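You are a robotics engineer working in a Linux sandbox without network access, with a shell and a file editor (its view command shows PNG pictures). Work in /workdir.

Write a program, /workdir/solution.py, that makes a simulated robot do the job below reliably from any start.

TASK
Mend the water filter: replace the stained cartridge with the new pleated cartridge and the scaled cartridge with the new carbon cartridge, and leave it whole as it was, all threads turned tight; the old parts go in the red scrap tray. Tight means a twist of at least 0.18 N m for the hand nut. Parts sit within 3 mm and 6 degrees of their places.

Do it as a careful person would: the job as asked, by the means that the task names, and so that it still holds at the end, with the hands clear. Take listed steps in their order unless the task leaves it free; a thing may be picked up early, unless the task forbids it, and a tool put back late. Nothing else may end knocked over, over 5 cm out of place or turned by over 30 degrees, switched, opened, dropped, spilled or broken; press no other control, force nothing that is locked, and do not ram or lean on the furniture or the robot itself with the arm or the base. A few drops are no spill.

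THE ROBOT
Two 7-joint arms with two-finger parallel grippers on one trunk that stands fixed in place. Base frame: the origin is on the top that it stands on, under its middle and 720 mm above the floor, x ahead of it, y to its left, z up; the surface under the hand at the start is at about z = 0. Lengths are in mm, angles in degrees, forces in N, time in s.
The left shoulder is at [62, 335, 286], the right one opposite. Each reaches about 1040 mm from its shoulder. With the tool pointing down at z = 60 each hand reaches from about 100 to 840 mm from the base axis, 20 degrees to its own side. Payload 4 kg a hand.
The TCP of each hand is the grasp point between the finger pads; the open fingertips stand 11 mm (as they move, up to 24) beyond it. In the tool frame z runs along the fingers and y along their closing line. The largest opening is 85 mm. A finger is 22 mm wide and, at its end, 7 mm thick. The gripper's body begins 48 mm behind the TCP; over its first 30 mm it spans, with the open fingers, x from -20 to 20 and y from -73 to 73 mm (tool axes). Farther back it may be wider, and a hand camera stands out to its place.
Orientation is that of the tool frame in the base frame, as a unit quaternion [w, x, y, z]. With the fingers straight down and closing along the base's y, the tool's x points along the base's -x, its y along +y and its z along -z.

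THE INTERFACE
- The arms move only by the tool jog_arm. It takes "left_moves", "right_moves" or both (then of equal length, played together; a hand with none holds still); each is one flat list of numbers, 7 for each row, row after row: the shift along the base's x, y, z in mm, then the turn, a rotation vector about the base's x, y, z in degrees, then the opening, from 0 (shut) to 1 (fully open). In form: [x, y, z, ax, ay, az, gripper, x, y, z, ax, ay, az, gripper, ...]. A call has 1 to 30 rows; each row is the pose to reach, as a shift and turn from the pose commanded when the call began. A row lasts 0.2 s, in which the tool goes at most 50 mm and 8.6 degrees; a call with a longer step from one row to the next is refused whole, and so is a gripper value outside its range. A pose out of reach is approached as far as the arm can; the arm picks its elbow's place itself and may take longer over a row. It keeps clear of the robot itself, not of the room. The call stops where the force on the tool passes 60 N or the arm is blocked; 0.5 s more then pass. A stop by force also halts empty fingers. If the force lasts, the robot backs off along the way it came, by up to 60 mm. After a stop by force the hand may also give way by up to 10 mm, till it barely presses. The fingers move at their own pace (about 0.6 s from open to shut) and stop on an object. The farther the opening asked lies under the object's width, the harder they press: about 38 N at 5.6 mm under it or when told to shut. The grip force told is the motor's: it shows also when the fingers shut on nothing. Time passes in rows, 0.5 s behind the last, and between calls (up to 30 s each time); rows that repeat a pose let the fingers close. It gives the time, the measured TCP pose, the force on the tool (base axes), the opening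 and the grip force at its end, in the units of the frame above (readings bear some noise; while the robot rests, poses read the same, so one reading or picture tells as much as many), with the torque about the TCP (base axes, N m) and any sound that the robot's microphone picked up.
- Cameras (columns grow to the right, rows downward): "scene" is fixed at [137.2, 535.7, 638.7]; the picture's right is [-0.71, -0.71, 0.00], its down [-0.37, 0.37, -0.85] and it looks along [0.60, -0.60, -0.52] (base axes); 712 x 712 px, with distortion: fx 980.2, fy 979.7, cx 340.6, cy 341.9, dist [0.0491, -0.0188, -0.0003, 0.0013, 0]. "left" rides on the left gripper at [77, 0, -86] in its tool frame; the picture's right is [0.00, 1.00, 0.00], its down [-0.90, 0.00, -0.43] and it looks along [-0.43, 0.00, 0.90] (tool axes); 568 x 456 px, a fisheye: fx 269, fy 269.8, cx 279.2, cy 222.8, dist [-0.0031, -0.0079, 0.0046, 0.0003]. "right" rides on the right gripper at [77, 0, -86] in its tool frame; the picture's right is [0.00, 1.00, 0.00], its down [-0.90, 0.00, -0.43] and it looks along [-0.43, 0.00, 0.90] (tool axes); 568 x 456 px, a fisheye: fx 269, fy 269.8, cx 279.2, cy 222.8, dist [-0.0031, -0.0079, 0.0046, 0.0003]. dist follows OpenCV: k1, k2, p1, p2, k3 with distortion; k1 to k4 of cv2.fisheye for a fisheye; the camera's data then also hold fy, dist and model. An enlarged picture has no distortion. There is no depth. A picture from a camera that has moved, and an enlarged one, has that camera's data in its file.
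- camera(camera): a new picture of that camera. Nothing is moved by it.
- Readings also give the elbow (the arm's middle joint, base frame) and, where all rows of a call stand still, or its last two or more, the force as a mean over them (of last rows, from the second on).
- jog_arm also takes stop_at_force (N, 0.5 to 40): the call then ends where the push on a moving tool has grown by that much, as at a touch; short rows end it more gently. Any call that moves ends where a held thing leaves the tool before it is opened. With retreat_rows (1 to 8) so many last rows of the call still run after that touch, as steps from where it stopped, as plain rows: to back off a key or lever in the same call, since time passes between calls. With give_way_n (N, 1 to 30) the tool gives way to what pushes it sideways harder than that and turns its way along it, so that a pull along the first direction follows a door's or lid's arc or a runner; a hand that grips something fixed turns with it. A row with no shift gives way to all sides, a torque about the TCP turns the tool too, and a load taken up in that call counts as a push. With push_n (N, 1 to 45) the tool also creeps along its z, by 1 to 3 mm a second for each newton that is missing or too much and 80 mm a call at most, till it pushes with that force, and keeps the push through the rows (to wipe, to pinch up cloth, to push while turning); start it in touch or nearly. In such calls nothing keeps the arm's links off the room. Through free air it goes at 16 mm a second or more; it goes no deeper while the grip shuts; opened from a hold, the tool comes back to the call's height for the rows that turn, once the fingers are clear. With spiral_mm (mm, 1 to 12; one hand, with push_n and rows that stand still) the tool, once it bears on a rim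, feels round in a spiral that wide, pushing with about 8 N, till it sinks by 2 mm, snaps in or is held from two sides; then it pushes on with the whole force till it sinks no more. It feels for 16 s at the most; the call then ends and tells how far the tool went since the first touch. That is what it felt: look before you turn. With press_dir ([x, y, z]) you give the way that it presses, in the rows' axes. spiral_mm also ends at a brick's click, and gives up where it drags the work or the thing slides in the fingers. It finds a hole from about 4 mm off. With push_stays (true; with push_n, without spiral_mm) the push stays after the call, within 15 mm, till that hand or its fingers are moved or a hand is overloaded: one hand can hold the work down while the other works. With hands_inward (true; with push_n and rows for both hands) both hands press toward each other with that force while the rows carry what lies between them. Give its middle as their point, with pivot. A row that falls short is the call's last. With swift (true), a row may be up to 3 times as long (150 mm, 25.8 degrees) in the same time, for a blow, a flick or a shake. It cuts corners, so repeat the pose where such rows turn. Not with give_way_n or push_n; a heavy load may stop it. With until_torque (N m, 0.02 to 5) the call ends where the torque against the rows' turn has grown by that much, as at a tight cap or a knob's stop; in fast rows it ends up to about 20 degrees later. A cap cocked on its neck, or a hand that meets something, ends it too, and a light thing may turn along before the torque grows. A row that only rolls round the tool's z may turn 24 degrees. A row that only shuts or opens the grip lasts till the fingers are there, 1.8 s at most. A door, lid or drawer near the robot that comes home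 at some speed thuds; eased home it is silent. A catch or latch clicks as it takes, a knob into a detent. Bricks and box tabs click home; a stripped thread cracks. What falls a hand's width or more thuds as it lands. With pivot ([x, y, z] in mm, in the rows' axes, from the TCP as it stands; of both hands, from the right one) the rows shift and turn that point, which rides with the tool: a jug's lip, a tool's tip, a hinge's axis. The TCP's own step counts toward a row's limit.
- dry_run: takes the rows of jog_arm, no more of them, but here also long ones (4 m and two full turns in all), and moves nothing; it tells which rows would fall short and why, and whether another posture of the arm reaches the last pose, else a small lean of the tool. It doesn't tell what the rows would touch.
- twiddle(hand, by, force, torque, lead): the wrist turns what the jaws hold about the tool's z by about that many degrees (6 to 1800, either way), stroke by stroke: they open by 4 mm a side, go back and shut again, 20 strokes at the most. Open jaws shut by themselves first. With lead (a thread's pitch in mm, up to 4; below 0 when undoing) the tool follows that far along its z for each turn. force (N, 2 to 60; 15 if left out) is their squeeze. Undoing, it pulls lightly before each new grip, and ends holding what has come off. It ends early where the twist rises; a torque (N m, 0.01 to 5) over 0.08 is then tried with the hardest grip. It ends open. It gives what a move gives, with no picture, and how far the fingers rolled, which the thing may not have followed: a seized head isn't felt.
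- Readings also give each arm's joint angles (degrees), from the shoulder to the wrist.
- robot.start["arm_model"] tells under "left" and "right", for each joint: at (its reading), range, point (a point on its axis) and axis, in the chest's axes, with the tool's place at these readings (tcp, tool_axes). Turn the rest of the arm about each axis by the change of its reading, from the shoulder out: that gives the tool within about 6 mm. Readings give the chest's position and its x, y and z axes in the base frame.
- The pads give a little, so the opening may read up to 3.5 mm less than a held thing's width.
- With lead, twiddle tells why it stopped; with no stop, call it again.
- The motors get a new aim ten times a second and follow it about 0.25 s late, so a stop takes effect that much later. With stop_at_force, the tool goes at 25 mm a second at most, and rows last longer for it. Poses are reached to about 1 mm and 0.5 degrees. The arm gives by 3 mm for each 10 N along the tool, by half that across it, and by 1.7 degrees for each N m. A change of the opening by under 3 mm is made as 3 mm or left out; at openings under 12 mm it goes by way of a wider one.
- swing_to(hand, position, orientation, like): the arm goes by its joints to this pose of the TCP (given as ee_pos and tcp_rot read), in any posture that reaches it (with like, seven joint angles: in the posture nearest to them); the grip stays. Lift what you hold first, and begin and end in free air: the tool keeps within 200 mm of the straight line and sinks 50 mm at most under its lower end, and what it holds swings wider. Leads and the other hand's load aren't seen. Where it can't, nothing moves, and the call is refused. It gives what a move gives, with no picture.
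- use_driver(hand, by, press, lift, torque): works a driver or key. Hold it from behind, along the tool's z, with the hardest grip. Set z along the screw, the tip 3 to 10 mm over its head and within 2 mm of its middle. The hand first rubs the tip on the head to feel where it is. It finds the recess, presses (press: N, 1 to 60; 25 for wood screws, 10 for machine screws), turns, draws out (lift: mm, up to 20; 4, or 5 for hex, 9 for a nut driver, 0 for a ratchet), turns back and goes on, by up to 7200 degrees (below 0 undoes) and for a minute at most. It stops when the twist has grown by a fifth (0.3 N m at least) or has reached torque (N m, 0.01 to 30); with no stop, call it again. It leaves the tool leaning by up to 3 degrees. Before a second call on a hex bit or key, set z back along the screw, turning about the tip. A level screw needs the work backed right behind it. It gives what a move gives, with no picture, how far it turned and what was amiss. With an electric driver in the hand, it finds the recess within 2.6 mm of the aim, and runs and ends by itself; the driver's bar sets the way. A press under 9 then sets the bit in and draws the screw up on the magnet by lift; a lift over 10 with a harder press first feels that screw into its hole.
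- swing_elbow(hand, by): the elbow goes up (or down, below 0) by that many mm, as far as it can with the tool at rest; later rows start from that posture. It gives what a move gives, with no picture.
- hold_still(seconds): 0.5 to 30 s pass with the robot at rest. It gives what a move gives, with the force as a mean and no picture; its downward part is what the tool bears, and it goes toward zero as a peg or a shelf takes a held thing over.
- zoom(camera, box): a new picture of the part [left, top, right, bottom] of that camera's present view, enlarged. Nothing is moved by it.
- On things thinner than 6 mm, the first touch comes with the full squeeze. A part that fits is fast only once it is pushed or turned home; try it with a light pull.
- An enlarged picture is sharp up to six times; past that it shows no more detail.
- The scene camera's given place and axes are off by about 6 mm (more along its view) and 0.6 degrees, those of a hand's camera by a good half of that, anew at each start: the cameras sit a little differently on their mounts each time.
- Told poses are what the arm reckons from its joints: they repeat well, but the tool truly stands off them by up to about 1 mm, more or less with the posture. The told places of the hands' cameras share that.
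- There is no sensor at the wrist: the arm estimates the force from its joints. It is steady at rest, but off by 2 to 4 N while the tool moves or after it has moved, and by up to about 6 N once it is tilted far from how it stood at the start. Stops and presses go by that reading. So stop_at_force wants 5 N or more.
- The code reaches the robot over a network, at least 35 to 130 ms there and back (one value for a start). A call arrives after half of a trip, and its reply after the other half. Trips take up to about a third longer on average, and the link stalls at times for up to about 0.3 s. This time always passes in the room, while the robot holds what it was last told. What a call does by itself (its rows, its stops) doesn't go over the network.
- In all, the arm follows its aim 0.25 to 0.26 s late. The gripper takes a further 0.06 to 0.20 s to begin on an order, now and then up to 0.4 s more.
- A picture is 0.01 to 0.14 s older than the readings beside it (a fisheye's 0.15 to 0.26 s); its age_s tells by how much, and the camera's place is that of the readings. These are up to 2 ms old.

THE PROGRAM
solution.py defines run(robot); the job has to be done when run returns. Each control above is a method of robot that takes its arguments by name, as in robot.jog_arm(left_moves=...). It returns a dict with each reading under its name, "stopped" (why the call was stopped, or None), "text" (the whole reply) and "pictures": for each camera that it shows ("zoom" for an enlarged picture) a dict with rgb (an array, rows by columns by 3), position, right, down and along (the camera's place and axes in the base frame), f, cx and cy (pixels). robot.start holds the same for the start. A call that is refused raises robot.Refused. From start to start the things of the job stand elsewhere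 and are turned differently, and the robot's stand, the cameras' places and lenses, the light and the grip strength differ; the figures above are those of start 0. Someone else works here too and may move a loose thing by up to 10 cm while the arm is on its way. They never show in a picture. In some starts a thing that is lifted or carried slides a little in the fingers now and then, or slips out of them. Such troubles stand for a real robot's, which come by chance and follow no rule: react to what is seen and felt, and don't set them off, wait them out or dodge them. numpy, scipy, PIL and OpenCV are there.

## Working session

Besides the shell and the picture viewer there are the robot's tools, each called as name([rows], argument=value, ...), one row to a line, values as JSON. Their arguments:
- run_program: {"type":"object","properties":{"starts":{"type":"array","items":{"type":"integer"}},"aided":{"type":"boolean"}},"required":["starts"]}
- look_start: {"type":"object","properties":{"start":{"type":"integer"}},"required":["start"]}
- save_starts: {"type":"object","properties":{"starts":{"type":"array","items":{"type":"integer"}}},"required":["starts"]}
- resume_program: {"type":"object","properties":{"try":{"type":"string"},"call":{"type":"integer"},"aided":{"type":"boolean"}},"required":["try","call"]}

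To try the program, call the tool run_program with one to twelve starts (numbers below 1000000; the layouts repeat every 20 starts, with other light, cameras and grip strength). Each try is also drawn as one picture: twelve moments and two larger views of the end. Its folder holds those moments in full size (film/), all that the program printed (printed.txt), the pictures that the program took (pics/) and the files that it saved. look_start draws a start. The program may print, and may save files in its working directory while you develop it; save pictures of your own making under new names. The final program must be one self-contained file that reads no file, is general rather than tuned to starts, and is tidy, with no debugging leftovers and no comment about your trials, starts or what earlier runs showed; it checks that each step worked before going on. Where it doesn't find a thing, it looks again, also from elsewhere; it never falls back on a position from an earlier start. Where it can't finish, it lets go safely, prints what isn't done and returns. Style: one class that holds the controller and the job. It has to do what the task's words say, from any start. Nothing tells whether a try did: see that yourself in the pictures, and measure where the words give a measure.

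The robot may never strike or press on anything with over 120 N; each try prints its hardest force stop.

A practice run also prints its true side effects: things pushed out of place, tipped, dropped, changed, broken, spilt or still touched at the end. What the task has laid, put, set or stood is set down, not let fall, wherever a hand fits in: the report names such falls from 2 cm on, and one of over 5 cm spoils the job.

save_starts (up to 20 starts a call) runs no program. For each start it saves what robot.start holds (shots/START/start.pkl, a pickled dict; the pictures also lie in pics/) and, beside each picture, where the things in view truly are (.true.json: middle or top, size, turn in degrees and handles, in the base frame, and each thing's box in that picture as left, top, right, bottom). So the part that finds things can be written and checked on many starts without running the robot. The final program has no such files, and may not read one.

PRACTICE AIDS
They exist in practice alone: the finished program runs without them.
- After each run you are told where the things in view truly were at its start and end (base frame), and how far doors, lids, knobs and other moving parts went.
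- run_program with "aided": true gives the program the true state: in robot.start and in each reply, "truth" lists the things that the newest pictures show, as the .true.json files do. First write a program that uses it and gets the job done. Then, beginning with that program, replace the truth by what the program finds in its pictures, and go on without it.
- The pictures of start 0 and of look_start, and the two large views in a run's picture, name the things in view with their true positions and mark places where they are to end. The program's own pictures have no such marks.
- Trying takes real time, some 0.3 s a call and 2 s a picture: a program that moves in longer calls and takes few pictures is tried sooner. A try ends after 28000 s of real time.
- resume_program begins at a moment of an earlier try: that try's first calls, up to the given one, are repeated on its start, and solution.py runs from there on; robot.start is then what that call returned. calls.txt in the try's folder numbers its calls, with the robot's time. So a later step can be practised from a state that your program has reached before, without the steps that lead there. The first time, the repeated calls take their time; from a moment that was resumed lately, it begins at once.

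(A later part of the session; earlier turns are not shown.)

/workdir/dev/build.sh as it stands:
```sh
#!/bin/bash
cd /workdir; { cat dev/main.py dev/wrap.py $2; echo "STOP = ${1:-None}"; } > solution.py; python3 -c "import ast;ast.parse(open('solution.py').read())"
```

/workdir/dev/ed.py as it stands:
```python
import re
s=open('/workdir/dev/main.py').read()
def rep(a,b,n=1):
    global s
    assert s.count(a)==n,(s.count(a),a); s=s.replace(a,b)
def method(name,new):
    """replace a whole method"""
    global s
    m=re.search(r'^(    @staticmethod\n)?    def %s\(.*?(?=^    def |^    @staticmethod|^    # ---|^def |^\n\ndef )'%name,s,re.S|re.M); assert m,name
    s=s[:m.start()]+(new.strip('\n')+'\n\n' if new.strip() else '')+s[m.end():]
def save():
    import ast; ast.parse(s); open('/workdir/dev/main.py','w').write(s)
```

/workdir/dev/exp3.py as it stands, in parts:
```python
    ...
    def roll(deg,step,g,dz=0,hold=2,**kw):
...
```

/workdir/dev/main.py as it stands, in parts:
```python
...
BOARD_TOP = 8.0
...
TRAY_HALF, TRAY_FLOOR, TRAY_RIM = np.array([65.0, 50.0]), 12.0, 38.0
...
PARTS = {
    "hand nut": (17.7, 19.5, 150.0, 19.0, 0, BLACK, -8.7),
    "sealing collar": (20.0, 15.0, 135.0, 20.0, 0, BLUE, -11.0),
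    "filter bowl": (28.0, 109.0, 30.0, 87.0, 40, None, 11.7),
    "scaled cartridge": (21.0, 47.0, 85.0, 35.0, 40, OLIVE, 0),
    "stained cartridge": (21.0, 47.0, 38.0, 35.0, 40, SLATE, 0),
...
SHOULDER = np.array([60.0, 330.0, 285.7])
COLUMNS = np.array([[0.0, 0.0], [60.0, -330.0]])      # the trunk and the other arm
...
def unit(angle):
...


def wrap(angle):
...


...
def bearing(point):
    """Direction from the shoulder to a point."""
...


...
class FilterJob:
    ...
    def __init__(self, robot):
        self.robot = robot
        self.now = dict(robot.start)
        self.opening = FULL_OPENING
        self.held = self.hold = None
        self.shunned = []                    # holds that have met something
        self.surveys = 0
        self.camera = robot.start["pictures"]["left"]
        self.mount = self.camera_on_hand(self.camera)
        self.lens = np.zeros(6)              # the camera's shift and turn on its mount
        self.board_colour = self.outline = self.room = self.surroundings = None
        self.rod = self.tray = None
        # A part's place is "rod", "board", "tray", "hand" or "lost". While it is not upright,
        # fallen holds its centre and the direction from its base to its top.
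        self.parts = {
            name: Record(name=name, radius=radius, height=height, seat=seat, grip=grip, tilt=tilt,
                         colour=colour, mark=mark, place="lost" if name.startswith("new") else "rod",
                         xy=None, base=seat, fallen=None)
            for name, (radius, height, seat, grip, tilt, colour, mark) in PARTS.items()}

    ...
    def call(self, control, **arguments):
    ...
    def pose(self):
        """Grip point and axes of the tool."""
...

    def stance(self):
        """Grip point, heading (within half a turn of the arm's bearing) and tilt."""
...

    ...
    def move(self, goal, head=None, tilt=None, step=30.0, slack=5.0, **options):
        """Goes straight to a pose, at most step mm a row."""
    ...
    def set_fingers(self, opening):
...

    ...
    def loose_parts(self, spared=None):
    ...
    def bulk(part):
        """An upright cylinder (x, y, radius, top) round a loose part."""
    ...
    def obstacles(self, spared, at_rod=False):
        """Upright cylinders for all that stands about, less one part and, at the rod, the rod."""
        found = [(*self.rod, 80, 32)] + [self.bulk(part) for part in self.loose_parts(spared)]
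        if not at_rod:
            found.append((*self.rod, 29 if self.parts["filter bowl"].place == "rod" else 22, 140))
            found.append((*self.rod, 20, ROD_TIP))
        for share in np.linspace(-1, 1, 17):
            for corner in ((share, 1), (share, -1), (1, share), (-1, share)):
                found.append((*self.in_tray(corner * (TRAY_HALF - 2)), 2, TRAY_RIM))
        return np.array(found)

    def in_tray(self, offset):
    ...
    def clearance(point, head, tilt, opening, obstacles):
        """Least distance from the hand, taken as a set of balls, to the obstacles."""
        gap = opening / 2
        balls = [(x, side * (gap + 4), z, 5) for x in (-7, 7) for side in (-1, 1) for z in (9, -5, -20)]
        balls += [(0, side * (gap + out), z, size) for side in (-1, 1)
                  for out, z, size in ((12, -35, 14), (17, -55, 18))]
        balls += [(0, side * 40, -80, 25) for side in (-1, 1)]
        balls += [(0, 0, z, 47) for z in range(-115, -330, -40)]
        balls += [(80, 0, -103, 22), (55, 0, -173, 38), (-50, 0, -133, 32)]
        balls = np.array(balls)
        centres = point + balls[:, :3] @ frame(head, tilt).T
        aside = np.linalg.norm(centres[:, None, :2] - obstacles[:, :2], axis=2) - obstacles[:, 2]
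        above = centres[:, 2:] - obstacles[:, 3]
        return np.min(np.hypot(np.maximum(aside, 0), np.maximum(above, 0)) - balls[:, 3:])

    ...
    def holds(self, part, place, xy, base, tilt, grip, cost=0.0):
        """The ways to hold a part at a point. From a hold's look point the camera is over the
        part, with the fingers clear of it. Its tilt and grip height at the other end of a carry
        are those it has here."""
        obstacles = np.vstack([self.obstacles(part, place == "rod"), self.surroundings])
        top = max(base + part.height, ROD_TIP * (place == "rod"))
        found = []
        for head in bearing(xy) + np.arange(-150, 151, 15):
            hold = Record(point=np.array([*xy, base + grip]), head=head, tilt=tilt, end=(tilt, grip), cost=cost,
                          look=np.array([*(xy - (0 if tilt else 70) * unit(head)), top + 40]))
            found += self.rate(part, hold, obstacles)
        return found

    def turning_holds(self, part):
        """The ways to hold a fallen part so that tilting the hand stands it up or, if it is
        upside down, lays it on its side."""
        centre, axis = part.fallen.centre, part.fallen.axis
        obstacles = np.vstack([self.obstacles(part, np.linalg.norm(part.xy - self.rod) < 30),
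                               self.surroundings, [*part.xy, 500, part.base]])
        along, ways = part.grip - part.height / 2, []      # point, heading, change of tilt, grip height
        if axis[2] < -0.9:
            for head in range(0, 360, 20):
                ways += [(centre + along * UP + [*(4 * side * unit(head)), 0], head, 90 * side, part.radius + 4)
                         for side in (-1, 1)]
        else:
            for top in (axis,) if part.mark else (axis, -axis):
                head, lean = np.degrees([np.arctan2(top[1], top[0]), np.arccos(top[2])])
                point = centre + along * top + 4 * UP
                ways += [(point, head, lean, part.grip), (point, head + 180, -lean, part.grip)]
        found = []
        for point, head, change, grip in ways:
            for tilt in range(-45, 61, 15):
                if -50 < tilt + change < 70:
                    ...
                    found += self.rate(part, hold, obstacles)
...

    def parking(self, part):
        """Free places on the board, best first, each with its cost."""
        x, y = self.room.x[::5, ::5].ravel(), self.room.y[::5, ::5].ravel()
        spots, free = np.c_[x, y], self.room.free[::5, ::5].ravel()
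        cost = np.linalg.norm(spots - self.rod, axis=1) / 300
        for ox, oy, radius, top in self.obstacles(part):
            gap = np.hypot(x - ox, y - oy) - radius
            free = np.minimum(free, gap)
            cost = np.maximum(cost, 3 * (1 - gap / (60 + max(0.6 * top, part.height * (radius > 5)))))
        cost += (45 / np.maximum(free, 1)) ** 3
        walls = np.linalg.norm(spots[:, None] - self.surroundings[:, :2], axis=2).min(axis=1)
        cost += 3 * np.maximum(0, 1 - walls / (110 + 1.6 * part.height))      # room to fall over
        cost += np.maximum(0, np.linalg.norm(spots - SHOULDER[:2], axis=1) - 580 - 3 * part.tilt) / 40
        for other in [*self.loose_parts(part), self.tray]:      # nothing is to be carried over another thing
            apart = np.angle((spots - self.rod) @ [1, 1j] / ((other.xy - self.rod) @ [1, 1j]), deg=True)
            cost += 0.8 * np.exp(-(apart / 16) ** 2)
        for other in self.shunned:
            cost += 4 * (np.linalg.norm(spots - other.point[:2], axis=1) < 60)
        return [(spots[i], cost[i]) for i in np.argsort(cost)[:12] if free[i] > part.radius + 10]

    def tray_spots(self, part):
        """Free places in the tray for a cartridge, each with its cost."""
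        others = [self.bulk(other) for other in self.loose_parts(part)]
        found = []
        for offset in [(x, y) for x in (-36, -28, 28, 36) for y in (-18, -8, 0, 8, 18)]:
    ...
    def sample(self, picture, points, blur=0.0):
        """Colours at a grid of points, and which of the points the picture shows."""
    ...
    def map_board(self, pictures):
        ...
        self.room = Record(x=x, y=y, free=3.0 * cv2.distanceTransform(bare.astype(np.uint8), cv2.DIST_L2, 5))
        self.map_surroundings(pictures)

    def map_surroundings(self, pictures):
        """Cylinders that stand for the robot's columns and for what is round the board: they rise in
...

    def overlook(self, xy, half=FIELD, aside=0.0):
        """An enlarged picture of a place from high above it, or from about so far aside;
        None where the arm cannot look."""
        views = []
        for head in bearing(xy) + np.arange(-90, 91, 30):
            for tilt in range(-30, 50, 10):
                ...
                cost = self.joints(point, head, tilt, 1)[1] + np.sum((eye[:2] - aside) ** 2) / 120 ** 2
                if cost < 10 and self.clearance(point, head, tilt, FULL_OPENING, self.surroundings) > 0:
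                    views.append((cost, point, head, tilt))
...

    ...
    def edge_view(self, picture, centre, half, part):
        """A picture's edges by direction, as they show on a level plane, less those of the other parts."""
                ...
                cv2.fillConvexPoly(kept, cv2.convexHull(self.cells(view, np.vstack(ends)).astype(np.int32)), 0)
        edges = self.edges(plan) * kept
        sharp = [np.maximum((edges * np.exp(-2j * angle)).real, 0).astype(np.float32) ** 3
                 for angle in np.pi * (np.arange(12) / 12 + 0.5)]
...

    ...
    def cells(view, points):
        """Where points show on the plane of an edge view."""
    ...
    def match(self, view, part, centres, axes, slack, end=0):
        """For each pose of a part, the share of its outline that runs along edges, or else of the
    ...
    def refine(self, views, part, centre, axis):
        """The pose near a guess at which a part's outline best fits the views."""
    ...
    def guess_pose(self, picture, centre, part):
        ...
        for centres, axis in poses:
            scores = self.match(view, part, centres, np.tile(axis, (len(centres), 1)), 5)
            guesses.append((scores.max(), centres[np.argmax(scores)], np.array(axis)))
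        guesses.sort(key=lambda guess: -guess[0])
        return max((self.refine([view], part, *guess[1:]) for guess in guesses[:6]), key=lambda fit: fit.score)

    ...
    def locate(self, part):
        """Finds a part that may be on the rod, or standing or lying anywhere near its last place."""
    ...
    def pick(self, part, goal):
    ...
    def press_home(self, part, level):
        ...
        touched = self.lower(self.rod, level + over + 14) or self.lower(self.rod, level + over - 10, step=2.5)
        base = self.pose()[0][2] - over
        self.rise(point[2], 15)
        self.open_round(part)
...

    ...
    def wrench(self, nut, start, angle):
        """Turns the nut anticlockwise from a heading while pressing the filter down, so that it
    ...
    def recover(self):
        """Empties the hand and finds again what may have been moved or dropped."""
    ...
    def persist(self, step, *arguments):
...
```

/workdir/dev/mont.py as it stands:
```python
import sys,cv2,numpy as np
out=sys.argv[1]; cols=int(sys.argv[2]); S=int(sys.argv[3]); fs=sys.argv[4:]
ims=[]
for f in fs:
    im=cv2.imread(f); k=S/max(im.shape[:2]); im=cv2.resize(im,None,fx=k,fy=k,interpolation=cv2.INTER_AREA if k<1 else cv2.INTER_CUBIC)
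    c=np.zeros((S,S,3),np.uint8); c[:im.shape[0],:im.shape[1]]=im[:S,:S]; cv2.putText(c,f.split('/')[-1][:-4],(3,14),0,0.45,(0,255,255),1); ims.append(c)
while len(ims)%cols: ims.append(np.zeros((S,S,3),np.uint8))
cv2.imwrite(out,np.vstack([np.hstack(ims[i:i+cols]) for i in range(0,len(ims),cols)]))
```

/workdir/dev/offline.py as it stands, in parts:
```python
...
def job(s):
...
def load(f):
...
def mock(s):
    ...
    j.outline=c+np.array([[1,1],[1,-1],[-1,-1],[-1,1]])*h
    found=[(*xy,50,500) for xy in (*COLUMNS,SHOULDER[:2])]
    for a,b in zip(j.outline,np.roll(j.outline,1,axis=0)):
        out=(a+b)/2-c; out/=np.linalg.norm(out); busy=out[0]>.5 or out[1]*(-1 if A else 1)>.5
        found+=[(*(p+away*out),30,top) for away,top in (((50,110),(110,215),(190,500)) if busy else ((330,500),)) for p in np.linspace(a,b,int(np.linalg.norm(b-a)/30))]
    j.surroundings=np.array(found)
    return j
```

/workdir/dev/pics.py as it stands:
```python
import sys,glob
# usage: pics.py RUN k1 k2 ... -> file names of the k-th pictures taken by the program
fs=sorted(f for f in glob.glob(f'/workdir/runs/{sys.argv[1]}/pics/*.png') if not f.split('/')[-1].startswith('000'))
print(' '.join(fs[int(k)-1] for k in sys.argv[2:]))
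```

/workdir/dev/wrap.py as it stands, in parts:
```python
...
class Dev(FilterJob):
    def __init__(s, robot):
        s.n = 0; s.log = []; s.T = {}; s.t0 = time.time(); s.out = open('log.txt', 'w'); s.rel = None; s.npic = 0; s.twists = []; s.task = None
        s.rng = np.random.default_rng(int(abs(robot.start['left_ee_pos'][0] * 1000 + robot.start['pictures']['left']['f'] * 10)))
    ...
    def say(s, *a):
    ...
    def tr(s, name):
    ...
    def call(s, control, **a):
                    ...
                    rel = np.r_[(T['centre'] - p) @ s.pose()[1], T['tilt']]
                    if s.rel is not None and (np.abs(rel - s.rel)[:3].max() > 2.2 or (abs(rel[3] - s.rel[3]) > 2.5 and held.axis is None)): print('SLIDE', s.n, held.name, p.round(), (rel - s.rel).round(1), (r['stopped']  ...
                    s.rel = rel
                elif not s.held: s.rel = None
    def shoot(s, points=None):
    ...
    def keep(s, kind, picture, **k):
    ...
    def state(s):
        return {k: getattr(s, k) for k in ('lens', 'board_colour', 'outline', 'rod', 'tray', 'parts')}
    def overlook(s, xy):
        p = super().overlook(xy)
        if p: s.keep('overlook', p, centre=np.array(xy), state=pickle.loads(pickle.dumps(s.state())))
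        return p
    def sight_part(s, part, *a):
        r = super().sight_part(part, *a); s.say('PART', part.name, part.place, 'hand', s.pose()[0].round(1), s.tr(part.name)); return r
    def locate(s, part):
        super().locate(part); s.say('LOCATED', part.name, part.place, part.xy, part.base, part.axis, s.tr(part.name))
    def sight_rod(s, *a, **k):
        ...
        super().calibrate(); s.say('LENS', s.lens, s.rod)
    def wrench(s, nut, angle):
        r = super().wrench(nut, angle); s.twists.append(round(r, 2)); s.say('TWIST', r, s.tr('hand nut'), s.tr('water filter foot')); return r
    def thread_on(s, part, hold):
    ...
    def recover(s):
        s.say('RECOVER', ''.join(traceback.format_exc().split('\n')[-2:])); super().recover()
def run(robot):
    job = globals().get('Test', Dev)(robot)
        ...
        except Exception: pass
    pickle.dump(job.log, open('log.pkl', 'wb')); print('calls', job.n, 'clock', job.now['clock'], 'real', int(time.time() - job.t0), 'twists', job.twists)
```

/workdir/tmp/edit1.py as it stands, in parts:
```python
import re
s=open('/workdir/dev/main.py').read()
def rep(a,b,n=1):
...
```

```bash
cd /workdir && cat > tmp/e.py <<'E'
exec(open('/workdir/dev/ed.py').read())
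method('map_surroundings','''
    def map_walls(self, pictures):
        """Planes (inward normal, offset) to keep within: far out where the table beside the board is
        bare, close and sloping along a side that has something like the leaflet on it."""
        walls = []
        for a, b in zip(self.outline, np.roll(self.outline, 1, axis=0)):
            out = (a + b) / 2 - self.outline.mean(axis=0)
            out /= np.linalg.norm(out)
            strip = np.linspace(a, b, 120)[:, None] + np.linspace(20, 110, 25)[:, None] * out
            busy = []
            for picture in pictures:
                tones, shown = self.sample(picture, np.dstack([strip, np.zeros(strip.shape[:2])]))
                busy += list((np.abs(tones[..., 2] - cv2.blur(tones[..., 2], (5, 5))) > 0.08)[shown])
            for away, slope in ((15, 57), (190, 90)) if np.mean(busy) > 0.05 else ((400, 90),):
                up, inward = unit(slope)
                walls.append([*(-inward * out), up, inward * (a @ out + away)])
        self.walls = np.array(walls)
''')
rep('self.map_surroundings(pictures)','self.map_walls(pictures)')
rep('self.room = self.surroundings = None','self.room = self.walls = None')
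rep('''    @staticmethod
    def clearance(point, head, tilt, opening, obstacles):
        """Least distance from the hand, taken as a set of balls, to the obstacles."""''','''    def wall_distance(self, points):
        return np.min(points @ self.walls[:, :3].T + self.walls[:, 3], axis=-1)

    def clearance(self, point, head, tilt, opening, obstacles):
        """Least distance from the hand, taken as a set of balls, to the obstacles and the walls."""''')
rep('''        return np.min(np.hypot(np.maximum(aside, 0), np.maximum(above, 0)) - balls[:, 3:])''','''        apart = np.hypot(np.maximum(aside, 0), np.maximum(above, 0)).min(axis=1)
        return np.min(np.minimum(apart, self.wall_distance(centres)) - balls[:, 3])''')
rep('''        obstacles = np.vstack([self.obstacles(part, place == "rod"), self.surroundings])
''','''        obstacles = self.obstacles(part, place == "rod")
''')
rep('''                               self.surroundings, [*part.xy, 500, part.base]])''','''                               [*part.xy, 500, part.base]])''')
rep('''        found = [(*self.rod, 80, 32)] + [self.bulk(part) for part in self.loose_parts(spared)]
''','''        found = [(*xy, 50, 300) for xy in (*COLUMNS, SHOULDER[:2])] + [(*self.rod, 80, 32)]
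        found += [self.bulk(part) for part in self.loose_parts(spared)]
''')
rep('''FULL_OPENING, self.surroundings) > 0:''','''FULL_OPENING, obstacles) > 0:''')
rep('''        views = []
        for head in bearing(xy) + np.arange(-90, 91, 30):''','''        views, obstacles = [], self.obstacles(None)
        for head in bearing(xy) + np.arange(-90, 91, 30):''')
method('parking','''
    def parking(self, part):
        """Free places on the board, best first, each with its cost. The bowl has the first choice."""
        spots = np.c_[self.room.x[::5, ::5].ravel(), self.room.y[::5, ::5].ravel()]
        free = self.room.free[::5, ::5].ravel()
        spots, free = spots[free > 0], free[free > 0]
        bowl, others = self.parts["filter bowl"], [self.bulk(other) for other in self.loose_parts(part)]
        if part is not bowl and bowl.place == "rod" and self.parts["stained cartridge"].place == "rod":
            others += [(*xy, bowl.radius, bowl.height) for xy, _ in self.parking(bowl)[:1]]
        cost = np.linalg.norm(spots - self.rod, axis=1) / 300
        for x, y, radius, top in [*self.obstacles(part), *others]:
            gap = np.linalg.norm(spots - [x, y], axis=1) - radius
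            free = np.minimum(free, gap)
            cost = np.maximum(cost, 3 * (1 - gap / (60 + max(0.6 * top, part.height * (radius > 5)))))
        cost += (40 / np.maximum(free, 1)) ** 3
        cost += 5 * np.maximum(0, 1 - self.wall_distance(np.c_[spots, 0 * free]) / (80 + part.height))
        cost += np.maximum(0, np.linalg.norm(spots - SHOULDER[:2], axis=1) - 580 - 3 * part.tilt) / 40
        for other in [*others, self.tray.xy]:      # nothing is to be carried over another thing
            apart = np.angle((spots - self.rod) @ [1, 1j] / ((other[:2] - self.rod) @ [1, 1j]), deg=True)
            cost += 0.8 * np.exp(-(apart / 16) ** 2)
        for other in self.shunned:
            cost += 4 * (np.linalg.norm(spots - other.point[:2], axis=1) < 60)
        return [(spots[i], cost[i]) for i in np.argsort(cost)[:12] if free[i] > part.radius + 10]
''')
rep('''            scores = self.match(view, part, centres, np.tile(axis, (len(centres), 1)), 5)
''','''            scores = self.match(view, part, centres, np.tile(axis, (len(centres), 1)), 5)
            scores *= self.wall_distance(centres) > 10
''')
save()
s=open('/workdir/dev/offline.py').read()
i=s.index("    found=[(*xy,50"); s=s[:i]+"""    W=[]
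    for a,b in zip(j.outline,np.roll(j.outline,1,axis=0)):
        out=(a+b)/2-c; out/=np.linalg.norm(out); busy=out[0]>.5 or out[1]*(-1 if A else 1)>.5
        for away,slope in ((15,57),(190,90)) if busy else ((400,90),):
            up,inw=unit(slope); W.append([*(-inw*out),up,inw*(a@out+away)])
    j.walls=np.array(W)
    return j
"""
open('/workdir/dev/offline.py','w').write(s)
E
python3 tmp/e.py; python3 tmp/t_plan.py
```

```text
0 1.2 2.2 4.4 1.8 2.8 1.6 1.6 1.5 0.9 0.9 new [[500, 25], [431, 6]] park [[451, -99], [541, 96], [451, 96]] 0.8s
1 1.7 1.7 3.8 1.8 2.8 1.3 1.6 1.6 0.9 0.9 new [[502, -4], [402, -26]] park [[436, -114], [511, 96], [406, 81]] 0.8s
2 1.7 2.6 3.3 1.8 2.8 2.6 1.9 1.5 0.9 0.9 new [[401, -42], [337, -24]] park [[496, -69], [541, 96], [436, 66]] 0.8s
3 1.0 1.1 2.9 3.5 4.1 1.6 1.5 1.8 0.4 0.3 new [[356, -196], [280, -130]] park [[406, -69], [406, 141], [226, -234]] 0.8s
4 1.4 2.8 3.7 1.8 2.8 1.7 1.7 1.3 0.9 0.9 new [[354, -46], [420, 25]] park [[466, -84], [361, 81], [496, 96]] 0.8s
5 1.0 1.1 3.5 3.5 4.1 1.8 1.8 1.5 0.4 0.3 new [[293, -90], [276, -264]] park [[406, -69], [406, 141], [211, -159]] 0.8s
6 1.5 2.2 4.1 1.8 2.8 1.5 1.6 1.6 0.9 0.9 new [[500, 25], [403, -20]] park [[451, -99], [541, 96], [421, 81]] 0.8s
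7 1.5 2.2 4.1 1.8 2.8 1.5 1.6 1.6 0.9 0.9 new [[500, 25], [411, -17]] park [[451, -99], [541, 96], [421, 81]] 0.8s
8 1.9 2.0 3.7 1.8 2.8 1.4 1.5 1.6 0.9 0.9 new [[499, 9], [419, -33]] park [[526, 96], [466, -114], [406, 81]] 0.7s
9 1.0 1.1 3.4 3.5 4.1 1.5 1.8 1.5 0.4 0.3 new [[309, -113], [298, -216]] park [[406, -69], [406, 141], [211, -159]] 0.8s
10 1.0 1.1 3.3 3.5 4.1 2.1 1.8 1.5 0.4 0.3 new [[271, -235], [354, -183]] park [[406, -69], [406, 141], [211, -129]] 0.8s
11 1.8 1.7 3.8 1.8 2.8 1.5 1.6 1.5 0.9 0.9 new [[486, -6], [398, -30]] park [[436, -114], [511, 96], [421, 66]] 0.8s
12 1.1 1.6 3.8 1.7 2.4 1.8 1.7 2.2 0.3 0.3 new [[324, -47], [418, -4]] park [[436, -99], [406, 96], [271, 81]] 0.8s
13 1.9 2.7 3.3 1.8 2.8 1.7 1.7 1.3 0.9 0.9 new [[410, -41], [420, 25]] park [[496, -84], [361, -114], [496, 81]] 0.8s
14 1.8 2.4 3.8 1.8 2.8 1.5 1.3 1.8 0.9 0.9 new [[469, 20], [428, -60]] park [[526, 96], [361, -114], [361, 81]] 0.8s
15 1.0 1.1 2.7 3.5 4.1 1.5 1.7 1.8 0.4 0.3 new [[367, -192], [284, -96]] park [[406, -69], [406, 141], [241, -234]] 0.9s
16 1.0 1.1 4.2 3.5 4.1 1.7 1.8 1.5 0.4 0.3 new [[275, -100], [273, -216]] park [[406, -69], [406, 141], [211, -159]] 0.9s
17 1.0 1.1 3.9 3.5 4.1 2.2 1.7 1.5 0.4 0.3 new [[282, -253], [275, -96]] park [[406, -69], [406, 141], [211, -174]] 0.9s
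18 1.0 1.1 3.7 3.5 4.1 1.6 1.8 1.7 0.4 0.3 new [[295, -166], [304, -236]] park [[406, -69], [406, 141], [211, -114]] 0.9s
19 1.1 1.1 3.4 3.5 4.1 1.7 1.8 1.5 0.4 0.4 new [[288, -205], [378, -174]] park [[406, 141], [406, -69], [211, -129]] 0.9s
```

```bash
cd /workdir && python3 - <<'E'
s=open('/workdir/dev/wrap.py').read()
def rep(a,b):
    global s
    assert a in s,a; s=s.replace(a,b)
rep("and held.axis is None)","and s.hold.end[0] == s.hold.tilt and abs(t - s.tilt0) < 3)")
rep("                    s.rel = rel\n","                    s.rel = rel; s.tilt0 = t\n")
rep("('lens', 'board_colour', 'outline', 'rod', 'tray', 'parts')","('lens', 'board_colour', 'outline', 'rod', 'tray', 'parts', 'walls')")
rep("""    def overlook(s, xy):
        p = super().overlook(xy)
        if p: s.keep('overlook', p, centre=np.array(xy), state=pickle.loads(pickle.dumps(s.state())))
        return p
""","""    def overlook(s, xy, *a):
        p = super().overlook(xy, *a)
        if p: s.keep('overlook', p, centre=np.array(xy), args=a, sought=getattr(s, 'sought', None), state=pickle.loads(pickle.dumps(s.state())))
        return p
    def guess_pose(s, picture, centre, part):
        r = super().guess_pose(picture, centre, part); s.say('GUESS', picture['k'], part.name, r.centre, r.axis, 'sc %.2f' % r.score, s.tr(part.name)); return r
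    def top_end(s, views, part, pose):
        s.rings = None; r = super().top_end(views, part, pose); s.say('TOPEND', part.name, pose.centre, pose.axis * r, 'sc %.2f' % getattr(pose, 'score', 0), len(views), s.rings and np.round(s.rings, 2), s.tr(part.name)); return r
    def press_home(s, part, level):
        try: super().press_home(part, level)
        finally: s.say('PRESSED', part.name, '%.1f' % (s.felt - level), s.tr(part.name)); s.presses.append(round(float(s.felt - level), 1))
""")
rep("        super().locate(part); s.say('LOCATED', part.name, part.place, part.xy, part.base, part.axis, s.tr(part.name))","        s.sought = part.name\n        try: super().locate(part)\n        finally: s.sought = None\n        s.say('LOCATED', part.name, part.place, part.xy, part.base, part.fallen and part.fallen.axis, s.tr(part.name))")
rep("""    def wrench(s, nut, angle):
        r = super().wrench(nut, angle)""","""    def wrench(s, *a):
        r = super().wrench(*a)""")
rep("s.twists = []; ","s.twists = []; s.presses = []; s.felt = 0; s.tilt0 = 0; ")
rep("'twists', job.twists)","'twists', job.twists, 'presses', job.presses)")
rep("s.say('RECOVER', ''.join(traceback.format_exc().split('\\n')[-2:]))","s.say('RECOVER')")
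open('/workdir/dev/wrap.py','w').write(s)
s=open('/workdir/dev/main.py').read()
rep("        base = self.pose()[0][2] - over\n","        base = self.felt = self.pose()[0][2] - over\n")
open('/workdir/dev/main.py','w').write(s)
E
cat > dev/drop.py <<'E'
class Test(Dev):
    ORDER = ["filter bowl", "new pleated cartridge", "sealing collar", "hand nut", "new carbon cartridge"]
    def drop(s, part):
        s.pick(part, "board")
        point, head, tilt = s.stance()
        lean = s.rng.uniform(35, 70) * (-1 if tilt > 20 or s.rng.random() < 0.5 else 1)
        try: s.move(point - [0, 0, 40], head, tilt + lean, slack=100)
        except LookupError: pass
        s.held, part.place, part.xy = None, "lost", s.pose()[0][:2]
        s.set_fingers(85); s.call('hold_still', seconds=3)
    def mend(s):
        s.persist(s.take_stock); s.persist(s.calibrate)
        for name in ("hand nut", "sealing collar", "filter bowl"): s.persist(s.bring, s.parts[name], "board")
        for name in s.ORDER:
            part = s.parts[name]
            try:
                s.say('===== DROP', name); s.drop(part); s.call('camera', camera='scene'); s.npic += 1
                print('DROP', s.n, name, part.xy.round(), s.tr(name))
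                s.recover(); print('  found', s.n, part.place, part.xy.round(), part.fallen and part.fallen.axis, s.tr(name))
                s.persist(s.bring, part, "board"); print('  up', s.n, s.tr(name))
            except (RuntimeError, LookupError) as e:
                print('  FAILED', s.n, repr(e))
                if s.held: s.held = None; s.set_fingers(85)
                for p in s.parts.values():
                    if p.place in ('lost', 'hand'): p.place = 'gone'; p.xy = np.array([2000., 0]); p.fallen = None
E
dev/build.sh None dev/drop.py && python3 - <<'E'
import sys; sys.path.insert(0,'/workdir/dev')
from offline import *
import glob
fs=sorted(f for f in glob.glob('/workdir/runs/021_start25/pics/*.png') if not f.split('/')[-1].startswith('000'))
L=[r for r in pickle.load(open('/workdir/runs/021_start25/log.pkl','rb')) if r['kind']=='overlook' and r['k'] in (33,34,35)]
j=mock(25)
for r in L:
    vars(j).update(r['state'])
    for p in j.parts.values(): p.fallen=None; p.mark=PARTS[p.name][-1]
    t=time.time(); b=j.parts['filter bowl']; g=j.guess_pose(load(fs[r['k']-1]),r['centre'],b); print(r['k'],g,time.time()-t)
    if r['k']==33: G=g
V=[j.edge_view(load(fs[r['k']-1]),G.centre[:2],200,b) for r in L]
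f=j.refine(V,b,G.centre,G.axis); print(f,j.top_end(V,b,f),j.rings)
E
```

```text
33 namespace(centre=array([314.54, 232.1 ,  51.01]), axis=array([-0.01,  1.  ,  0.  ]), score=np.float64(0.5756714954506376)) 1.5753777027130127
34 namespace(centre=array([512.29, 272.21,  21.64]), axis=array([ 0.65,  0.72, -0.24]), score=np.float64(0.3199158821920745)) 1.5305025577545166
35 namespace(centre=array([516.45, 276.7 ,  37.53]), axis=array([ 0.67,  0.72, -0.19]), score=np.float64(0.48594568601797067)) 1.5511589050292969
namespace(centre=array([316.63, 232.54,  57.79]), axis=array([-0.01,  1.  , -0.02]), score=np.float64(0.19161524389893872)) -1 [np.float64(0.2905958311789097), np.float64(0.29368176249954464)]
```

```bash
cd /workdir && cat > tmp/e.py <<'E'
exec(open('/workdir/dev/ed.py').read())
rep('''        edges = self.edges(plan) * kept
''','''        corners = np.array([[1, 1], [1, -1], [-1, -1], [-1, 1]])
        for inset, height in ((0, TRAY_RIM), (4, TRAY_RIM), (6, TRAY_FLOOR), (2, BOARD_TOP)):
            rim = np.array([[*self.in_tray(corner * (TRAY_HALF - inset)), height] for corner in corners])
            cv2.polylines(kept, [self.cells(view, rim).astype(np.int32)], True, 0, 10)
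        edges = self.edges(plan) * kept
''')
save()
E
python3 tmp/e.py; dev/build.sh None dev/drop.py
```

```text
(no output)
```

run_program(starts=[0,1,3,5], aided=true)

```text
start 0: the program ran to its end; ended at 1611 s after 573 calls; force stops 0; side effects: none; picture: runs/022_start0/film.png
truly, at the start (base frame, mm): new pleated cartridge middle [500.0, 25.0, 32.0], turned -177.0 degrees; new carbon cartridge middle [431.0, 6.0, 32.0], turned 45.0 degrees; filter bowl middle [640.0, 15.0, 85.0], turned -180.0 degrees; sealing collar middle [640.0, 15.0, 142.0], turned 180.0 degrees; hand nut middle [640.0, 15.0, 160.0], turned -180.0 degrees; stained cartridge middle [640.0, 15.0, 62.0], turned -180.0 degrees; scaled cartridge middle [640.0, 15.0, 109.0], turned -180.0 degrees; red scrap tray top [830.0, 15.0, 12.0], turned -180.0 degrees
truly, at the end (base frame, mm): new pleated cartridge middle [500.0, 25.0, 32.0], turned -177.0 degrees; new carbon cartridge middle [431.0, 6.0, 32.0], turned 45.0 degrees; filter bowl middle [640.0, 15.0, 85.0], turned -180.0 degrees; sealing collar middle [641.0, 15.0, 143.0], turned -180.0 degrees; hand nut middle [415.0, -120.0, 26.0], turned -50.0 degrees; stained cartridge middle [640.0, 15.0, 62.0], turned -180.0 degrees; scaled cartridge middle [640.0, 15.0, 109.0], turned -180.0 degrees; red scrap tray top [830.0, 15.0, 12.0], turned -180.0 degrees; water filter foot middle [640.0, 15.0, 90.0], turned -180.0 degrees; blue work board middle [640.0, -35.0, 4.0], turned -180.0 degrees; water filter leaflet middle [655.0, -328.0, 133.0], turned 180.0 degrees
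Trying again: the hand nut does not stay where it is put.
Trying again: the hand nut does not stay where it is put.
Trying again: the hand nut does not stay where it is put.
Trying again: the hand nut does not stay where it is put.
EXC 571 RuntimeError('there is no clear way to bring the hand nut to the board')
calls 573 clock 1611.0 real 1532 twists [-0.11] presses []

start 1: the program ran to its end; ended at 609 s after 205 calls; force stops 0; side effects: none; picture: runs/022_start1/film.png
truly, at the start (base frame, mm): new pleated cartridge middle [502.0, -4.0, 32.0], turned -5.0 degrees; new carbon cartridge middle [402.0, -26.0, 32.0], turned -124.0 degrees; filter bowl middle [640.0, 15.0, 85.0], turned -180.0 degrees; sealing collar middle [640.0, 15.0, 142.0], turned 180.0 degrees; hand nut middle [640.0, 15.0, 160.0], turned -180.0 degrees; stained cartridge middle [640.0, 15.0, 62.0], turned -180.0 degrees; scaled cartridge middle [640.0, 15.0, 109.0], turned 180.0 degrees; red scrap tray top [830.0, 15.0, 12.0], turned -180.0 degrees
truly, at the end (base frame, mm): new pleated cartridge middle [502.0, -4.0, 31.0], turned -5.0 degrees; new carbon cartridge middle [402.0, -26.0, 31.0], turned -124.0 degrees; filter bowl middle [640.0, 15.0, 84.0], turned -180.0 degrees; sealing collar middle [640.0, 15.0, 142.0], turned -177.0 degrees; hand nut middle [518.0, 101.0, 26.0], turned 123.0 degrees; stained cartridge middle [640.0, 15.0, 61.0], turned -180.0 degrees; scaled cartridge middle [640.0, 15.0, 108.0], turned -180.0 degrees; red scrap tray top [830.0, 15.0, 12.0], turned -180.0 degrees; water filter foot middle [640.0, 15.0, 90.0], turned 180.0 degrees; blue work board middle [640.0, -35.0, 4.0], turned -180.0 degrees; red scrap tray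 middle [830.0, 15.0, 23.0], turned -180.0 degrees
Trying again: the hand nut does not stay where it is put.
EXC 203 RuntimeError('there is no clear way to bring the hand nut to the board')
calls 205 clock 609.0 real 690 twists [0.03] presses []

start 3: the program ran to its end; ended at 2628 s after 950 calls; force stops 0; side effects: none; picture: runs/022_start3/film.png
truly, at the start (base frame, mm): new pleated cartridge middle [356.0, -196.0, 32.0], turned 39.0 degrees; new carbon cartridge middle [280.0, -130.0, 32.0], turned 63.0 degrees; filter bowl middle [285.0, 40.0, 85.0], turned -90.0 degrees; sealing collar middle [285.0, 40.0, 142.0], turned -90.0 degrees; hand nut middle [285.0, 40.0, 160.0], turned -90.0 degrees; stained cartridge middle [285.0, 40.0, 62.0], turned -90.0 degrees; scaled cartridge middle [285.0, 40.0, 109.0], turned -90.0 degrees; red scrap tray top [285.0, 230.0, 12.0], turned -90.0 degrees; water filter leaflet middle [635.0, 56.0, 133.0], turned -90.0 degrees; red scrap tray middle [285.0, 230.0, 23.0], turned -90.0 degrees; blue work board middle [335.0, 40.0, 4.0], turned -90.0 degrees; water filter foot middle [285.0, 40.0, 90.0], turned -90.0 degrees
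truly, at the end (base frame, mm): new pleated cartridge middle [356.0, -196.0, 32.0], turned 39.0 degrees; new carbon cartridge middle [280.0, -130.0, 32.0], turned 63.0 degrees; filter bowl middle [285.0, 40.0, 84.0], turned -90.0 degrees; sealing collar middle [284.0, 40.0, 142.0], turned -90.0 degrees; hand nut middle [409.0, 149.0, 25.0], turned -14.0 degrees; stained cartridge middle [285.0, 40.0, 61.0], turned -90.0 degrees; scaled cartridge middle [284.0, 40.0, 108.0], turned -90.0 degrees; red scrap tray top [285.0, 230.0, 12.0], turned -90.0 degrees; red scrap tray middle [285.0, 230.0, 23.0], turned -90.0 degrees; water filter leaflet middle [635.0, 56.0, 133.0], turned -90.0 degrees; blue work board middle [335.0, 40.0, 4.0], turned -90.0 degrees; water filter foot middle [285.0, 40.0, 90.0], turned -90.0 degrees
Trying again: the hand nut does not stay where it is put.
Trying again: the hand nut does not stay where it is put.
Trying again: the hand nut does not stay where it is put.
Trying again: the hand nut does not stay where it is put.
Trying again: the hand nut does not stay where it is put.
Trying again: the hand nut does not stay where it is put.
Trying again: the hand nut does not stay where it is put.
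Trying again: the hand nut does not stay where it is put.
EXC 948 RuntimeError(LookupError('the hand nut does not stay where it is put'))
calls 950 clock 2627.8 real 2362 twists [-0.07] presses []

start 5: the program ran to its end; ended at 814 s after 289 calls; force stops 0; side effects: none; picture: runs/022_start5/film.png
truly, at the start (base frame, mm): new pleated cartridge middle [293.0, -90.0, 32.0], turned -37.0 degrees; new carbon cartridge middle [276.0, -264.0, 32.0], turned -117.0 degrees; filter bowl middle [285.0, 40.0, 85.0], turned -90.0 degrees; sealing collar middle [285.0, 40.0, 142.0], turned -90.0 degrees; hand nut middle [285.0, 40.0, 160.0], turned -90.0 degrees; stained cartridge middle [285.0, 40.0, 62.0], turned -90.0 degrees; scaled cartridge middle [285.0, 40.0, 109.0], turned -90.0 degrees; red scrap tray top [285.0, 230.0, 12.0], turned -90.0 degrees; red scrap tray middle [285.0, 230.0, 23.0], turned -90.0 degrees; water filter foot middle [285.0, 40.0, 90.0], turned -90.0 degrees; blue work board middle [335.0, 40.0, 4.0], turned -90.0 degrees; water filter leaflet middle [635.0, 60.0, 133.0], turned -89.0 degrees
truly, at the end (base frame, mm): new pleated cartridge middle [293.0, -90.0, 32.0], turned -37.0 degrees; new carbon cartridge middle [276.0, -264.0, 32.0], turned -117.0 degrees; filter bowl middle [286.0, 39.0, 85.0], turned -90.0 degrees; sealing collar middle [286.0, 39.0, 143.0], turned -90.0 degrees; hand nut middle [400.0, -136.0, 25.0], turned 142.0 degrees; stained cartridge middle [285.0, 39.0, 62.0], turned -90.0 degrees; scaled cartridge middle [286.0, 39.0, 109.0], turned -90.0 degrees; red scrap tray top [285.0, 230.0, 12.0], turned -90.0 degrees; water filter leaflet middle [635.0, 60.0, 133.0], turned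 -89.0 degrees; blue work board middle [335.0, 40.0, 4.0], turned -90.0 degrees; water filter foot middle [285.0, 40.0, 90.0], turned -90.0 degrees; red scrap tray middle [285.0, 230.0, 23.0], turned -90.0 degrees
SLIDE 146 hand nut [407. 141. 210.] [ 1.6 -0.1 -2.3 88. ] 
Trying again: the hand nut does not stay where it is put.
HEARD 191 : thud hand nut [ 409. -127.  211.] T[407.0, -130.0] z[5.0, 34.0] tilt12 yaw-75.0
Trying again: the hand nut has slipped out of the fingers.
Trying again: the hand nut has slipped out of the fingers.
EXC 287 RuntimeError('there is no clear way to bring the hand nut to the board')
calls 289 clock 813.2 real 864 twists [-0.04] presses []
```

```bash
cd /workdir; for s in 0 1 3 5; do grep "TOPEND\|GUESS" runs/022_start$s/log.txt | cut -c1-200 | head -7; echo; done; python3 dev/mont.py tmp/a.png 4 390 $(python3 dev/pics.py 022_start3 10 11 12 13 14 15 16 17)
```

```text
90 TOPEND hand nut [452.18 -98.56  17.75] [-0. -0. -1.] sc 0.00 1 [0.52 0.4 ] T[452.0, -99.0] z[8.0, 28.0] tilt0 yaw170.0
111 GUESS 11 hand nut [ 418.42 -121.5    18.76] [0.74 0.67 0.04] sc 0.63 T[416.0, -122.0] z[1.0, 51.0] tilt90 yaw129.0
115 TOPEND hand nut [ 417.74 -120.62   22.58] [0.77 0.63 0.02] sc 0.60 3 [0.75 0.83] T[416.0, -122.0] z[1.0, 51.0] tilt90 yaw129.0
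137 TOPEND hand nut [452.79 -98.39  17.75] [-0. -0. -1.] sc 0.00 1 [0.54 0.4 ] T[452.0, -99.0] z[8.0, 28.0] tilt0 yaw150.0
160 GUESS 15 hand nut [ 416.25 -120.12   26.07] [0.74 0.67 0.08] sc 0.63 T[415.0, -120.0] z[3.0, 49.0] tilt90 yaw129.0
164 TOPEND hand nut [ 416.26 -119.     23.82] [0.75 0.66 0.02] sc 0.54 3 [0.76 0.83] T[415.0, -120.0] z[3.0, 49.0] tilt90 yaw129.0
182 TOPEND hand nut [454.18 -97.48  17.75] [-0. -0. -1.] sc 0.00 1 [0.55 0.4 ] T[453.0, -98.0] z[8.0, 28.0] tilt0 yaw120.0

96 TOPEND hand nut [511.01  95.26  17.75] [-0. -0. -1.] sc 0.00 1 [0.49 0.4 ] T[511.0, 96.0] z[8.0, 28.0] tilt0 yaw-164.0
114 GUESS 11 hand nut [518.42  97.8   17.24] [ 0.88  0.41 -0.22] sc 0.60 T[520.0, 101.0] z[0.0, 51.0] tilt90 yaw122.0
118 TOPEND hand nut [519.79 100.14  24.12] [0.85 0.53 0.02] sc 0.50 3 [0.77 0.85] T[520.0, 101.0] z[0.0, 51.0] tilt90 yaw122.0
136 TOPEND hand nut [482.58 -97.83  17.75] [-0. -0. -1.] sc 0.00 1 [0.97 0.4 ] T[483.0, -98.0] z[8.0, 28.0] tilt180 yaw93.0
154 GUESS 15 hand nut [503.59  85.67  16.08] [ 0.28  0.95 -0.13] sc 0.56 T[503.0, 88.0] z[1.0, 51.0] tilt90 yaw168.0
158 TOPEND hand nut [502.07  84.64  22.16] [-0.28 -0.94  0.21] sc 0.54 3 [0.8  0.77] T[503.0, 88.0] z[1.0, 51.0] tilt90 yaw168.0
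179 TOPEND hand nut [511.54  98.19  17.75] [-0. -0. -1.] sc 0.00 1 [0.5 0.4] T[512.0, 99.0] z[8.0, 28.0] tilt0 yaw-148.0

80 TOPEND hand nut [404.85 -69.45  17.75] [-0. -0. -1.] sc 0.00 1 [0.55 0.4 ] T[406.0, -70.0] z[8.0, 28.0] tilt0 yaw-64.0
103 GUESS 11 hand nut [410.19 146.35  18.57] [ 0.25  0.97 -0.06] sc 0.59 T[411.0, 148.0] z[1.0, 52.0] tilt90 yaw-14.0
107 TOPEND hand nut [409.28 145.5   25.43] [-0.22 -0.97  0.07] sc 0.56 3 [0.85 0.75] T[411.0, 148.0] z[1.0, 52.0] tilt90 yaw-14.0
127 TOPEND hand nut [404.16 -85.46  17.75] [-0. -0. -1.] sc 0.00 1 [0.53 0.4 ] T[405.0, -86.0] z[8.0, 28.0] tilt0 yaw-82.0
145 GUESS 15 hand nut [401.41 148.97  19.56] [ 0.24  0.97 -0.06] sc 0.60 T[402.0, 150.0] z[1.0, 51.0] tilt90 yaw-13.0
149 TOPEND hand nut [400.76 148.18  25.95] [-0.24 -0.97  0.06] sc 0.56 3 [0.85 0.72] T[402.0, 150.0] z[1.0, 51.0] tilt90 yaw-13.0
167 TOPEND hand nut [402.96 -86.53  17.75] [-0. -0. -1.] sc 0.00 1 [0.53 0.4 ] T[404.0, -87.0] z[8.0, 28.0] tilt0 yaw-68.0

91 TOPEND hand nut [406.65 -69.61  17.75] [-0. -0. -1.] sc 0.00 1 [0.55 0.4 ] T[405.0, -69.0] z[8.0, 28.0] tilt0 yaw-65.0
112 GUESS 11 hand nut [415.8  147.86  18.56] [ 0.24  0.97 -0.05] sc 0.58 T[414.0, 150.0] z[1.0, 51.0] tilt90 yaw-13.0
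116 TOPEND hand nut [414.74 146.8   22.8 ] [-0.23 -0.97  0.11] sc 0.55 3 [0.83 0.68] T[414.0, 150.0] z[1.0, 51.0] tilt90 yaw-13.0
136 TOPEND hand nut [ 407.63 -128.55   17.75] [-0. -0. -1.] sc 0.00 1 [0.54 0.4 ] T[406.0, -128.0] z[8.0, 28.0] tilt0 yaw-75.0
155 GUESS 15 hand nut [408.28 144.86  19.86] [ 0.21  0.98 -0.06] sc 0.59 T[407.0, 147.0] z[0.0, 51.0] tilt90 yaw-13.0
159 TOPEND hand nut [407.43 143.63  23.08] [-0.2  -0.98  0.09] sc 0.55 3 [0.83 0.73] T[407.0, 147.0] z[0.0, 51.0] tilt90 yaw-13.0
181 TOPEND hand nut [ 406.9  -130.19   17.75] [-0. -0. -1.] sc 0.00 1 [0.55 0.4 ] T[406.0, -129.0] z[8.0, 28.0] tilt0 yaw-70.0
```

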